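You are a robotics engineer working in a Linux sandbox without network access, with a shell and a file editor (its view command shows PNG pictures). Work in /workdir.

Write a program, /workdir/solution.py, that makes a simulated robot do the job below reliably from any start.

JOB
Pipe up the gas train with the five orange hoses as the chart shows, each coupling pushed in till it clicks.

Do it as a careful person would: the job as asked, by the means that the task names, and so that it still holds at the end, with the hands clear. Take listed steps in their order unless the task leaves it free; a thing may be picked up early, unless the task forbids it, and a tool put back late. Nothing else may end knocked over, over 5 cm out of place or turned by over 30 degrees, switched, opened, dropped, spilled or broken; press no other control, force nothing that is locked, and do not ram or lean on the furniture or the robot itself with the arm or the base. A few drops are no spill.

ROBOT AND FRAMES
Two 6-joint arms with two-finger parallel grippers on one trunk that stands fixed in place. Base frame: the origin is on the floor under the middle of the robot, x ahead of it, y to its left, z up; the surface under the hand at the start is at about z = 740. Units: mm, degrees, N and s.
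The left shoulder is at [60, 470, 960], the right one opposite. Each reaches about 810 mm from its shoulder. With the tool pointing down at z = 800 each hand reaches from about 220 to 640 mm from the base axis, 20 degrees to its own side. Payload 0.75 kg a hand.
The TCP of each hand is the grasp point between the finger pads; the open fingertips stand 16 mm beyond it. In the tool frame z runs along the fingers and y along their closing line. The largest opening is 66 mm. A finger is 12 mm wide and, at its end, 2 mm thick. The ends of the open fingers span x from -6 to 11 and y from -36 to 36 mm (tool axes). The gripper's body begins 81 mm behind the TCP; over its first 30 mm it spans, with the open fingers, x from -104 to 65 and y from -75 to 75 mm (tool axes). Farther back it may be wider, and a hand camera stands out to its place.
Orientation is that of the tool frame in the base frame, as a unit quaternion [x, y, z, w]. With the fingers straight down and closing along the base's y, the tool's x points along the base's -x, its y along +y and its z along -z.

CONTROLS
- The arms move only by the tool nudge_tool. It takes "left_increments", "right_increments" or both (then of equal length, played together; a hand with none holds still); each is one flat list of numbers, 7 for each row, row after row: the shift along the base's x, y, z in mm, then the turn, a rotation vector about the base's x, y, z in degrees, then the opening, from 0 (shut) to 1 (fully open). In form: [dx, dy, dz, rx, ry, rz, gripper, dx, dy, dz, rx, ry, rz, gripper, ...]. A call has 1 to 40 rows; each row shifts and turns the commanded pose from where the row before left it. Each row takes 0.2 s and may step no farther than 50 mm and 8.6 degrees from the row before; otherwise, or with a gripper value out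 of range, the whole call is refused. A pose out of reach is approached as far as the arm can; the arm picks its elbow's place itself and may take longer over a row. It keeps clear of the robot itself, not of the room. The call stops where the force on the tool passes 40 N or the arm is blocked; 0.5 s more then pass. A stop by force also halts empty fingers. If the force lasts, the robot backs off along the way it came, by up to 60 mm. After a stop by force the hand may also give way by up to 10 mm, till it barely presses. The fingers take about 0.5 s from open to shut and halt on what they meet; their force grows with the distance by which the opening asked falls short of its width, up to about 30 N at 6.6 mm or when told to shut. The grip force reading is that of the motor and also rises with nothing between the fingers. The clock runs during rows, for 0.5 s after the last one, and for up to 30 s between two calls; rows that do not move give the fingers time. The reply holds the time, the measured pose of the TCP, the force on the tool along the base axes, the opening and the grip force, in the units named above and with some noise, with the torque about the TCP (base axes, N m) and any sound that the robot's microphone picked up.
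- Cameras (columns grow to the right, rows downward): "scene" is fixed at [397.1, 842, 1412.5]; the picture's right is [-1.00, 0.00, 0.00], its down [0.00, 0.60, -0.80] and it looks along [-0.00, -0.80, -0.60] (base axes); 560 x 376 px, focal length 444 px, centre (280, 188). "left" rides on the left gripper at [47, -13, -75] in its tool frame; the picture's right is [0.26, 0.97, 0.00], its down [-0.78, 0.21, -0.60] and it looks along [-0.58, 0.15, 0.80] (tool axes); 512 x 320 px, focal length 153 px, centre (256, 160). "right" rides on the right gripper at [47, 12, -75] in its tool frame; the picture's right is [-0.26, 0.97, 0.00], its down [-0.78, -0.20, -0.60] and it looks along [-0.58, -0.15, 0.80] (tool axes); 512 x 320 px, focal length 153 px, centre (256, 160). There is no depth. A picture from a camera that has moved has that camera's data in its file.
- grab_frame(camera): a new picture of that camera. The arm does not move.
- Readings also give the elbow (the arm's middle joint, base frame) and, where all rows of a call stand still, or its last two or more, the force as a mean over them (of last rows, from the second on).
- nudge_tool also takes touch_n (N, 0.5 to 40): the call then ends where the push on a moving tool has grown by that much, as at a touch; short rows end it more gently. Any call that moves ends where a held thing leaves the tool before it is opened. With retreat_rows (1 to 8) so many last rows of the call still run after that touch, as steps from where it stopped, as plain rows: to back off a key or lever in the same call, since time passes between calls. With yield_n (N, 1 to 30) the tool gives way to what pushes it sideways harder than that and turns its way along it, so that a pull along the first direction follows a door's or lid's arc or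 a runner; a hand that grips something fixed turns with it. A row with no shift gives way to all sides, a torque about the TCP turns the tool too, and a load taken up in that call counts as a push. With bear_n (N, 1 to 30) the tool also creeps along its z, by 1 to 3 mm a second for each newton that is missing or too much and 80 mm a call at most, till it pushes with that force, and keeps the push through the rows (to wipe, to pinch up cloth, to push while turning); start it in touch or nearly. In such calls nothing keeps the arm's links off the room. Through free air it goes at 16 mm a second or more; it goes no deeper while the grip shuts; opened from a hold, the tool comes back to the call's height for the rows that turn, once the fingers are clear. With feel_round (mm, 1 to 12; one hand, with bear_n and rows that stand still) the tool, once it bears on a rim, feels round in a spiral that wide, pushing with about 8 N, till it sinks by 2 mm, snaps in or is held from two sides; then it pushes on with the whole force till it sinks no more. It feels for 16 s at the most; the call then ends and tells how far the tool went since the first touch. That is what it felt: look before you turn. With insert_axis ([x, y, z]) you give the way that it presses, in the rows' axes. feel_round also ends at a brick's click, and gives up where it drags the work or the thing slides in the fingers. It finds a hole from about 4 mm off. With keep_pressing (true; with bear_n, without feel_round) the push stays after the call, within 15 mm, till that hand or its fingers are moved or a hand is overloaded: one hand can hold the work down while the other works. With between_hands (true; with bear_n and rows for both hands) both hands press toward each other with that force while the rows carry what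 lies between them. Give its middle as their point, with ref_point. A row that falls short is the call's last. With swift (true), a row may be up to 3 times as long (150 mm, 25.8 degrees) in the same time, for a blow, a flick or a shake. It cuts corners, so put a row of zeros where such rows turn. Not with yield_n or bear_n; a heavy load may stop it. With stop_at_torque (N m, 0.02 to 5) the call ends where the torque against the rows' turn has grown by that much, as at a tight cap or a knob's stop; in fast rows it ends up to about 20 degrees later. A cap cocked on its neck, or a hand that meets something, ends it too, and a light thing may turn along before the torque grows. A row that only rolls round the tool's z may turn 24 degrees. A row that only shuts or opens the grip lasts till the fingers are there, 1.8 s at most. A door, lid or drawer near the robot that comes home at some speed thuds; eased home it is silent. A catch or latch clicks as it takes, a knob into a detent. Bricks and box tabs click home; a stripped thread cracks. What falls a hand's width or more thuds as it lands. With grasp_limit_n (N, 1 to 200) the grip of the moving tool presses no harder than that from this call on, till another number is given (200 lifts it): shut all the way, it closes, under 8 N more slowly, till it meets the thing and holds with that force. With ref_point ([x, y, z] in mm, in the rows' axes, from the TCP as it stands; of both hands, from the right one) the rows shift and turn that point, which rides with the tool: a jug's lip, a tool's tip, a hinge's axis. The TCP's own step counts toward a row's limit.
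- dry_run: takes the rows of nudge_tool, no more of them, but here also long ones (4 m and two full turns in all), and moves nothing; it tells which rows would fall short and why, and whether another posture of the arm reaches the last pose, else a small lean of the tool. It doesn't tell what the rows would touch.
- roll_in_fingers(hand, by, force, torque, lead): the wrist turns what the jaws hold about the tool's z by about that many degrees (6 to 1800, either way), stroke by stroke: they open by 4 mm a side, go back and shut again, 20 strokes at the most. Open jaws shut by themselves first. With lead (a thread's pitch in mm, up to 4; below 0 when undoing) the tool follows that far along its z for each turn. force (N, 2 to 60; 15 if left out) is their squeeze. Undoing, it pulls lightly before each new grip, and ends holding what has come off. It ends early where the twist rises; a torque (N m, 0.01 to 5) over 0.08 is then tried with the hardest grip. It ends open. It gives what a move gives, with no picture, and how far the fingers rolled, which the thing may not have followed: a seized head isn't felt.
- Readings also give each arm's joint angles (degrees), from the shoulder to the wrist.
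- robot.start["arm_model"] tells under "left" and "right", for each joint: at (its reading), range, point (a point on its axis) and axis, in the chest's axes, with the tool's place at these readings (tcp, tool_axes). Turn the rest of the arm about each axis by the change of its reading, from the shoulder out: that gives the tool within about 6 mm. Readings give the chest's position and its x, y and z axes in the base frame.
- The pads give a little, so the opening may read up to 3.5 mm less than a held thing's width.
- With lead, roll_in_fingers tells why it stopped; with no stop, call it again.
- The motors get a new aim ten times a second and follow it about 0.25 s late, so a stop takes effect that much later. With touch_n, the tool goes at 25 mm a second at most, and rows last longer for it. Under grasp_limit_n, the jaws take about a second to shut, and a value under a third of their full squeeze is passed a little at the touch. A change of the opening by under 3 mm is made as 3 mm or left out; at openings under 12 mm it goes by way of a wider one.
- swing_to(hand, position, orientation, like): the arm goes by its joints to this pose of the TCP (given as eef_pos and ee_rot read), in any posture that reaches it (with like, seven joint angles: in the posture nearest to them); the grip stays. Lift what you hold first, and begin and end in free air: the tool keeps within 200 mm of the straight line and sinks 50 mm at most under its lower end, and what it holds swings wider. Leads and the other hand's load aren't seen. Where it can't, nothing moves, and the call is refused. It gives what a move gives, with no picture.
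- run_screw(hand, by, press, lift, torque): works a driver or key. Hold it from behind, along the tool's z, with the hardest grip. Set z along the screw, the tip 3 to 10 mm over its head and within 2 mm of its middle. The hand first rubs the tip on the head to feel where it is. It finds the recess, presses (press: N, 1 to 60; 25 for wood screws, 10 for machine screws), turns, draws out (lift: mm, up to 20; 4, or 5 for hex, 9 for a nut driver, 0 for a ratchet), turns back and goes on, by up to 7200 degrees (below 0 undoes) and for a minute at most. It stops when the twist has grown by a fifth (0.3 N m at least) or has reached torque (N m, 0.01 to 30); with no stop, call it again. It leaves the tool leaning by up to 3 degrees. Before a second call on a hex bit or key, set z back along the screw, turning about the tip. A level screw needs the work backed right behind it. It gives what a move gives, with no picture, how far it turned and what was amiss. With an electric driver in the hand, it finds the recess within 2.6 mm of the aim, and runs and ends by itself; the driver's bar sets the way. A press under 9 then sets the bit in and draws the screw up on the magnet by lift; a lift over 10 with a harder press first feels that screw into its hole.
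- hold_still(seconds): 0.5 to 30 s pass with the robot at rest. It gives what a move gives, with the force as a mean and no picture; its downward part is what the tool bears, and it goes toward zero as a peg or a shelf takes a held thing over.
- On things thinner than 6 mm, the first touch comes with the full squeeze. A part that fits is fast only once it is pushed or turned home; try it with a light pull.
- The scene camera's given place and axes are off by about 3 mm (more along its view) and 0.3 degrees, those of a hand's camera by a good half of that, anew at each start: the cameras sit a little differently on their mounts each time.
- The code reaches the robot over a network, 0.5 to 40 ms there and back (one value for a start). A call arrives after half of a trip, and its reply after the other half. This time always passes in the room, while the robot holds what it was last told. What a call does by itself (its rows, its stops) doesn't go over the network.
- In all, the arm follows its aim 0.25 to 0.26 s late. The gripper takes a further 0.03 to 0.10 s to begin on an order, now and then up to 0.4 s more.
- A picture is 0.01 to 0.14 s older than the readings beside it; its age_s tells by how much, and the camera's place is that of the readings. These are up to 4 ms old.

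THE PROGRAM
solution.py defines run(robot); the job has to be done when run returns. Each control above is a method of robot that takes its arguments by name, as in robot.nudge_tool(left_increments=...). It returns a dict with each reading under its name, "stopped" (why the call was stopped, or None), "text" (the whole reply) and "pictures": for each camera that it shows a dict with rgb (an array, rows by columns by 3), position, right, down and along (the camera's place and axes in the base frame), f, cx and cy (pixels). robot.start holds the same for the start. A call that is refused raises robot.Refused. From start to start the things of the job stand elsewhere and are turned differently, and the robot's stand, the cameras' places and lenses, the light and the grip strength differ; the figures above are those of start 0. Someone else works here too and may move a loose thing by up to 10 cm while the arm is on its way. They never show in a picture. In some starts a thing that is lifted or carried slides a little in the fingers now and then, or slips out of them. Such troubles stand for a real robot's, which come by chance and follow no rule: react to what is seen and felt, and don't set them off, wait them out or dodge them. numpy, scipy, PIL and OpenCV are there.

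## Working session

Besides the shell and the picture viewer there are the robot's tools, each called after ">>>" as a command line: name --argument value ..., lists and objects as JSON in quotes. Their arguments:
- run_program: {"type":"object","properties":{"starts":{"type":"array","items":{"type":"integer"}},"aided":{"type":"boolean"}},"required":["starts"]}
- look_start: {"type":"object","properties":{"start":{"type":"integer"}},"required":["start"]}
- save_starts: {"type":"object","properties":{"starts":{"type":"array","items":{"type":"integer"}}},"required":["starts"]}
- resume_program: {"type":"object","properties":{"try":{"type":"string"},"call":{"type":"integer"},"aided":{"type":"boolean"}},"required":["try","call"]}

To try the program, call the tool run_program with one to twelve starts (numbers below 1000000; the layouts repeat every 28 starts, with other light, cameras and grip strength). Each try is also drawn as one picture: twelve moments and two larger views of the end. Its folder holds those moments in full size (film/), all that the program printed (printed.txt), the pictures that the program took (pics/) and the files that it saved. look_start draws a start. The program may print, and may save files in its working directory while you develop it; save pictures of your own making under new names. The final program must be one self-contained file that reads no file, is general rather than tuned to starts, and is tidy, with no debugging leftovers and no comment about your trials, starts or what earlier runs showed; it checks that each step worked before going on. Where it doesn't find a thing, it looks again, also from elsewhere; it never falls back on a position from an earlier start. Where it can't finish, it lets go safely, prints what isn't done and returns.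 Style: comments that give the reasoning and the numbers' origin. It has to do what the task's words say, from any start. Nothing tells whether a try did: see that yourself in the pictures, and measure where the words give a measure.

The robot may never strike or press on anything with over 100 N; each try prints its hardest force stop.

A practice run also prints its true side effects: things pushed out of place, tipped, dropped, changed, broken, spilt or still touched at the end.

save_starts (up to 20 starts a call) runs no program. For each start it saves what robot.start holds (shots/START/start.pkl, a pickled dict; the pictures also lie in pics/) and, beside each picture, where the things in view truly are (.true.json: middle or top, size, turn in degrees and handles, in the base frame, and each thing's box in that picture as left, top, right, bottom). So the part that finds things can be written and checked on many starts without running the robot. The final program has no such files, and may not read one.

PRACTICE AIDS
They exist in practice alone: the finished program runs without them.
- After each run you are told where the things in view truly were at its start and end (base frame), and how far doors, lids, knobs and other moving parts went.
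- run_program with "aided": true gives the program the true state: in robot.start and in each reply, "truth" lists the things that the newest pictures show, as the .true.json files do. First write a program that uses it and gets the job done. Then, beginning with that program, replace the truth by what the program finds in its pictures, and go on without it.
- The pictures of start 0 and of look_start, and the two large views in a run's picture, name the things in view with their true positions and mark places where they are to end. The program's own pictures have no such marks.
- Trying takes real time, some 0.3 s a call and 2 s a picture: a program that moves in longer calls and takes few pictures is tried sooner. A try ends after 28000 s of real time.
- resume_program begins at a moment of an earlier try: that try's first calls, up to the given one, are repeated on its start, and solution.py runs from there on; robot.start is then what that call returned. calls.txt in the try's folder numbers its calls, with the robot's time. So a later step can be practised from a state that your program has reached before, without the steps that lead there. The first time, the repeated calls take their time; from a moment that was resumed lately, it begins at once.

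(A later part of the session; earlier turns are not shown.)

View /workdir/runs/032_start18161/film.png

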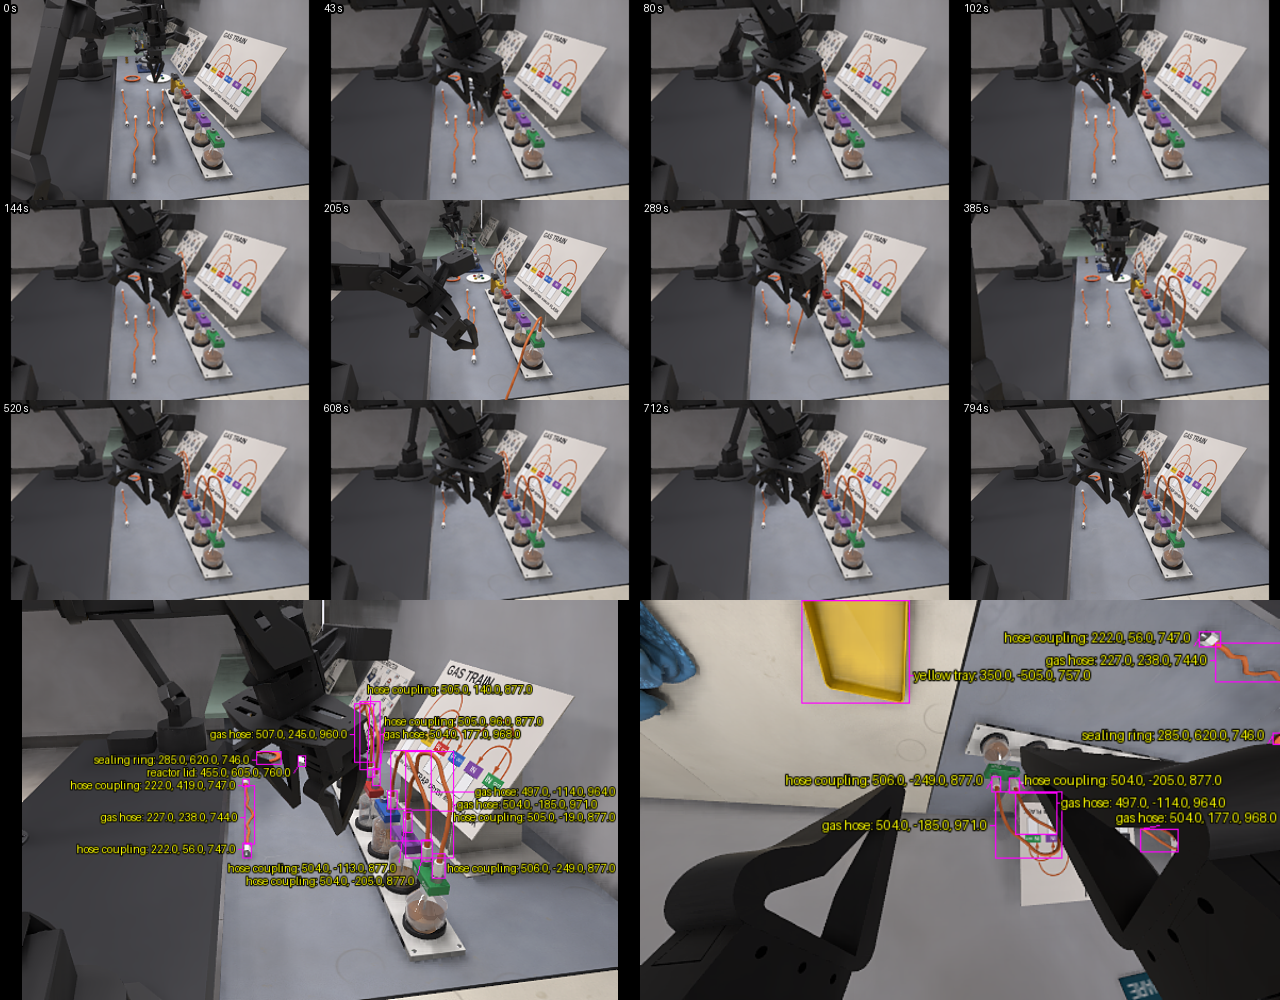

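```bash
cd /workdir && cat src/a_kin.py; cat tmp/lib2.py; cat tmp/lib.py
```

```text
"""Pipe up the gas train: five hoses, ten push-in couplings.

The hand cameras find the rack, and every picture of it calibrates the soft arms. Then, hose by
hose: a loose coupling is taken by its nut, steered over its socket by sight, set in by feel and
pushed till it clicks and stands flush; the hose is followed to its other end, which is plugged
in alike. After any mishap the program looks again and goes on from what it sees.

Units are mm, N and radians (degrees where a name or a call says so). "World" is the base frame
as pinned to the rack by the hand cameras; "read" poses are those that the motors report. Scores
run from 0 to 1. Costs only rank choices: 1 is a slight drawback, 10 a reason to find another way.
"""
from typing import NamedTuple

import cv2
import numpy as np
from scipy.optimize import linear_sum_assignment
from scipy.spatial.transform import Rotation

UP = np.array([0., 0., 1.])
DEG = np.pi / 180
norm = np.linalg.norm


def unit(v):
    return v / np.maximum(norm(v, axis=-1, keepdims=True), 1e-9)


def turn(rotvec):
    """The rotation matrix of a rotation vector."""
    return Rotation.from_rotvec(rotvec).as_matrix()


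def turn_of(matrix):
    """The rotation vector of a rotation matrix."""
    return Rotation.from_matrix(matrix).as_rotvec()


def heading(azimuth):
    return np.array([np.cos(azimuth), np.sin(azimuth), 0.])


def azimuth_of(v):
    return np.arctan2(v[1], v[0])


def wrapped(angle):
    return (angle + np.pi) % (2 * np.pi) - np.pi


def level(v):
    """The direction of v as seen from above."""
    return unit(v * [1, 1, 0])


def about(axis, angle):
    """Rotation matrices about the y (1) or z (2) axis, for any array of angles."""
    i, j = (axis + 1) % 3, (axis + 2) % 3
    m = np.zeros(np.shape(angle) + (3, 3))
    m[..., axis, axis] = 1
    m[..., i, i] = m[..., j, j] = np.cos(angle)
    m[..., j, i] = np.sin(angle)
    m[..., i, j] = -m[..., j, i]
    return m


def pointing(azimuth, pitch):
    """Tool axes with the fingers raised by pitch from straight down, toward the azimuth."""
    return about(2, azimuth) @ about(1, np.pi - pitch)


# ---------------------------------------------------------------- kinematics

# Link lengths and joint ranges (less a margin) as robot.start["arm_model"] gives them.
SHOULDER = {"left": np.array([60., 470., 960.]), "right": np.array([60., -470., 960.])}
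OUTWARD = {"left": 1, "right": -1}
UPPER_ARM, CRANK, FOREARM, HAND = np.hypot(60, 300), np.arctan2(60, 300), 300., 199.8
JOINT_LOW = np.array([-170, -100, 6, -170, -100, -170]) * DEG
JOINT_HIGH = np.array([170, 66, 172, 170, 120, 170]) * DEG
JOINT_SIGN = {"left": np.array([-1, 1, 1, -1, 1, -1]), "right": np.ones(6)}
LEVER = np.array([500., 500., 400., 130., 200., 40.])  # mm at the TCP for a radian of each joint


def chain(side, q):
    """Elbow, wrist, TCP, tool axes and the six joint axes, for joint angles of shape (..., 6)."""
    q = np.moveaxis(np.asarray(q), -1, 0)
    waist = about(2, q[0])
    elbow = SHOULDER[side] + (waist @ about(1, q[1] + CRANK))[..., 2] * UPPER_ARM
    fore = waist @ about(1, q[1] + q[2])
    wrist = elbow + fore[..., 2] * FOREARM
    rolled = fore @ about(2, q[3])
    tool = rolled @ about(1, q[4]) @ about(2, q[5])
    axes = [waist[..., 2], waist[..., 1], waist[..., 1], fore[..., 2], rolled[..., 1], tool[..., 2]]
    return elbow, wrist, wrist + tool[..., 2] * HAND, tool, axes


def forward(side, q):
    """The TCP and the tool's axes."""
    return chain(side, q)[2:4]


def jacobian(side, q, point=None):
    """Shift of a point on the tool (the TCP if none) and the tool's turn, for each joint."""
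    elbow, wrist, tcp, _, axes = chain(side, q)
    pivots = np.array([SHOULDER[side], SHOULDER[side], elbow, wrist, wrist, wrist])
    axes = np.array(axes)
    return np.c_[np.cross(axes, (tcp if point is None else point) - pivots), axes].T


def inverse(side, tcp, tool):
    """All joint solutions within range, elbow up: the wrist may be flipped either way."""
    reach = tcp - tool[:, 2] * HAND - SHOULDER[side]
    span = norm(reach)
    if not 120 < span < UPPER_ARM + FOREARM - 6:
        return []
    waist, lean = np.arctan2(reach[1], reach[0]), np.arctan2(np.hypot(*reach[:2]), reach[2])
    upper = lean - np.arccos((UPPER_ARM**2 + span**2 - FOREARM**2) / (2 * UPPER_ARM * span))
    fore = lean + np.arccos((FOREARM**2 + span**2 - UPPER_ARM**2) / (2 * FOREARM * span))
    m = (about(2, waist) @ about(1, fore)).T @ tool
    found = [np.array([waist, upper - CRANK, fore - upper + CRANK, np.arctan2(s * m[1, 2], s * m[0, 2]),
                       s * np.arccos(np.clip(m[2, 2], -1, 1)), np.arctan2(s * m[2, 1], -s * m[2, 0])])
             for s in (1, -1)]
    return [q for q in found if (q > JOINT_LOW).all() and (q < JOINT_HIGH).all()]


def follow(side, q, goal, tool, stiffness=8., point=np.zeros(3)):
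    """Joint angles near q that bring a point of the tool to the goal, with these tool axes.
    Damped, so that a straight wrist does not spin for a small turn. The position counts most, and
    the other joints make up for one that is at the end of its range."""
    start, weight, free = q, np.array([1, 1, 1, 60, 60, 60.]), np.ones(6)
    for _ in range(4):
        tcp, axes = forward(side, q)
        miss = np.r_[goal - tcp - axes @ point, turn_of(tool @ axes.T)] * weight
        jac = jacobian(side, q, tcp + axes @ point) * weight[:, None] * free
        pull = jac.T @ miss + stiffness**2 * (start - q) * free
        q = q + np.linalg.solve(jac.T @ jac + stiffness**2 * np.eye(6), pull)
        free, q = (JOINT_LOW < q) & (q < JOINT_HIGH), np.clip(q, JOINT_LOW, JOINT_HIGH)
    return q


def line(side, q, goal, tool=None, point=np.zeros(3)):
    """A joint path from q on which a point of the tool goes straight to the goal."""
    tcp, axes = forward(side, q)
    start, spin = tcp + axes @ point, np.zeros(3) if tool is None else turn_of(tool @ axes.T)
    count, path = int(max(norm(goal - start) / 15, norm(spin) / (5 * DEG))) + 1, [q]
    for share in np.arange(1, count + 1) / count:
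        path.append(follow(side, path[-1], start + share * (goal - start), turn(share * spin) @ axes, point=point))
    return np.array(path[1:])
exec(open('/workdir/tmp/lib.py').read())
def fake(run,n):
    B={l['n']:l['before'] for l in loadlog(run) if 'call' in l}[n]
    st=pickle.load(open('/workdir/shots/0/start.pkl','rb'))
    j=Job(type('R',(),dict(start=st))());j.calibration.__dict__.update(B['cal']);j.room.__dict__.update(B['room']);return j
import pickle, glob, sys, os, time, json
from PIL import Image
for _f in sorted(glob.glob('/workdir/src/*.py')): exec(compile(open(_f).read(), _f, 'exec'))
np.set_printoptions(precision=2, suppress=True, linewidth=190)
def loadlog(run):
    L = pickle.load(open(glob.glob(f'/workdir/runs/{run}/**/log.pkl', recursive=True)[0], 'rb'))
    return L
def pic(entry):
    c, p = next(iter(entry['r']['pictures'].items())); p = dict(p); p['rgb'] = cv2.imdecode(p['png'], 1); return c, p
def montage(ims, cols, out):
    h = max(i.shape[0] for i in ims); w = max(i.shape[1] for i in ims); rows = (len(ims) + cols - 1) // cols
    M = np.zeros((rows * h, cols * w, 3), np.uint8)
    for k, i in enumerate(ims): M[k // cols * h:k // cols * h + i.shape[0], k % cols * w:k % cols * w + i.shape[1]] = i
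    Image.fromarray(M).save(out)
def dots(view, P, s=2, col=(0, 255, 0), im=None, r=1):
    if im is None: im = cv2.resize(np.clip(view.image,0,255).astype(np.uint8), None, fx=s, fy=s, interpolation=cv2.INTER_CUBIC)
    for p in view.project(np.atleast_2d(P)) * s:
        if abs(p).max() < 5000: cv2.circle(im, (int(p[0]), int(p[1])), r, col, -1)
    return im
def calibrated(run):
    L=loadlog(run);rk=[l for l in L if l.get('note')=='rack'][0];last=None
    st=pickle.load(open('/workdir/shots/%s/start.pkl'%(int(run.split('start')[1])%28),'rb'))
    C=Calibration(st);C.begin(rk['o'],rk['R']);V=[]
    for l in L:
        if l.get('call')=='grab_frame':
            c,p=pic(l);v=View(p);q=np.array(last[c+'_joint angles'])[[0,1,3,4,5,6]]*DEG*JOINT_SIGN[c]
            C.adopt(v,c,q,last[c+'_grip_width']);C.update(v);V.append(v)
        elif 'call' in l: last=l['r']
    for v in V: C.place(v)
    return C,V
def true_couplings(s):
    T={}
    for f in glob.glob(f'/workdir/shots/{s}/pics/*.true.json'):
        for t in json.load(open(f))['things']:
            if t['name']=='hose coupling': T[tuple(t['centre'])]=t
    return list(T.values())
def views_of(run):
    """list of views, with .n call number, .truth, .notes (following notes)"""
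    V=[];L=loadlog(run)
    for l in L:
        if l.get('call')=='grab_frame':
            c,p=pic(l);v=View(p);v.n=l['n'];v.cam=c;v.truth=l['r'].get('truth');v.notes=[];v.rack=None;V.append(v)
        elif l.get('note')=='view':
            v.eye,v.axes,v.pinned,v.clear,v.rack=l['eye'],l['axes'],l['pinned'],l['clear'].astype(np.float32),l['rack']
        elif 'note' in l and V: v.notes.append(l)
    return V
def show(run,ns,cols=3,s=1):
    L={l['n']:l for l in loadlog(run) if l.get('call')=='grab_frame'}
    ns=[n for n in L if ns[0]<=n<=ns[1]] if isinstance(ns,tuple) else list(L)[ns:] if isinstance(ns,int) else ns
    ims=[]
    for n in ns:
        im=cv2.resize(pic(L[n])[1]['rgb'],None,fx=s,fy=s,interpolation=cv2.INTER_CUBIC);cv2.putText(im,str(n),(5,im.shape[0]-8),0,.6,(0,255,0),2);ims.append(im)
    montage(ims,cols,'/workdir/tmp/a.png')
def packed_views(run):
    """light records of the views of a run"""
    V=[]
    for l in loadlog(run):
        if l.get('call')=='grab_frame':
            c,p=next(iter(l['r']['pictures'].items()));V.append(dict(p=p,n=l['n'],cam=c,truth=l['r'].get('truth'),notes=[],rack=None,before=l['before']))
        elif l.get('note')=='view': V[-1].update(eye=l['eye'],axes=l['axes'],pinned=l['pinned'],clear=np.packbits(l['clear']),rack=l['rack'])
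        elif 'note' in l and V: V[-1]['notes'].append(l)
    return V
def unpack(d):
    p=dict(d['p']);p['rgb']=cv2.imdecode(p['png'],1);v=View(p);v.n,v.cam,v.truth,v.rack=d['n'],d['cam'],d['truth'],d['rack']
    if 'eye' in d: v.eye,v.axes,v.pinned=d['eye'],d['axes'],d['pinned'];v.clear=np.unpackbits(d['clear'])[:v.clear.size].reshape(v.clear.shape).astype(np.float32)
    return v
def true_hoses(truths):
    H={}
    for T in truths:
        cur=None
        for t in T or []:
            if t['name']=='gas hose':
                cur=next((h for h in H.values() if norm(np.array(h['centre'])-t['centre'])<6),None)
                if cur is None: cur=H[len(H)]=dict(t,ends=[])
            elif t['name']=='hose coupling' and cur is not None:
                if min(norm(np.array(c)-t['centre']) for c in cur['corners'])<45 and not any(norm(np.array(e['centre'])-t['centre'])<8 for e in cur['ends']): cur['ends'].append(t)
    return list(H.values())
```

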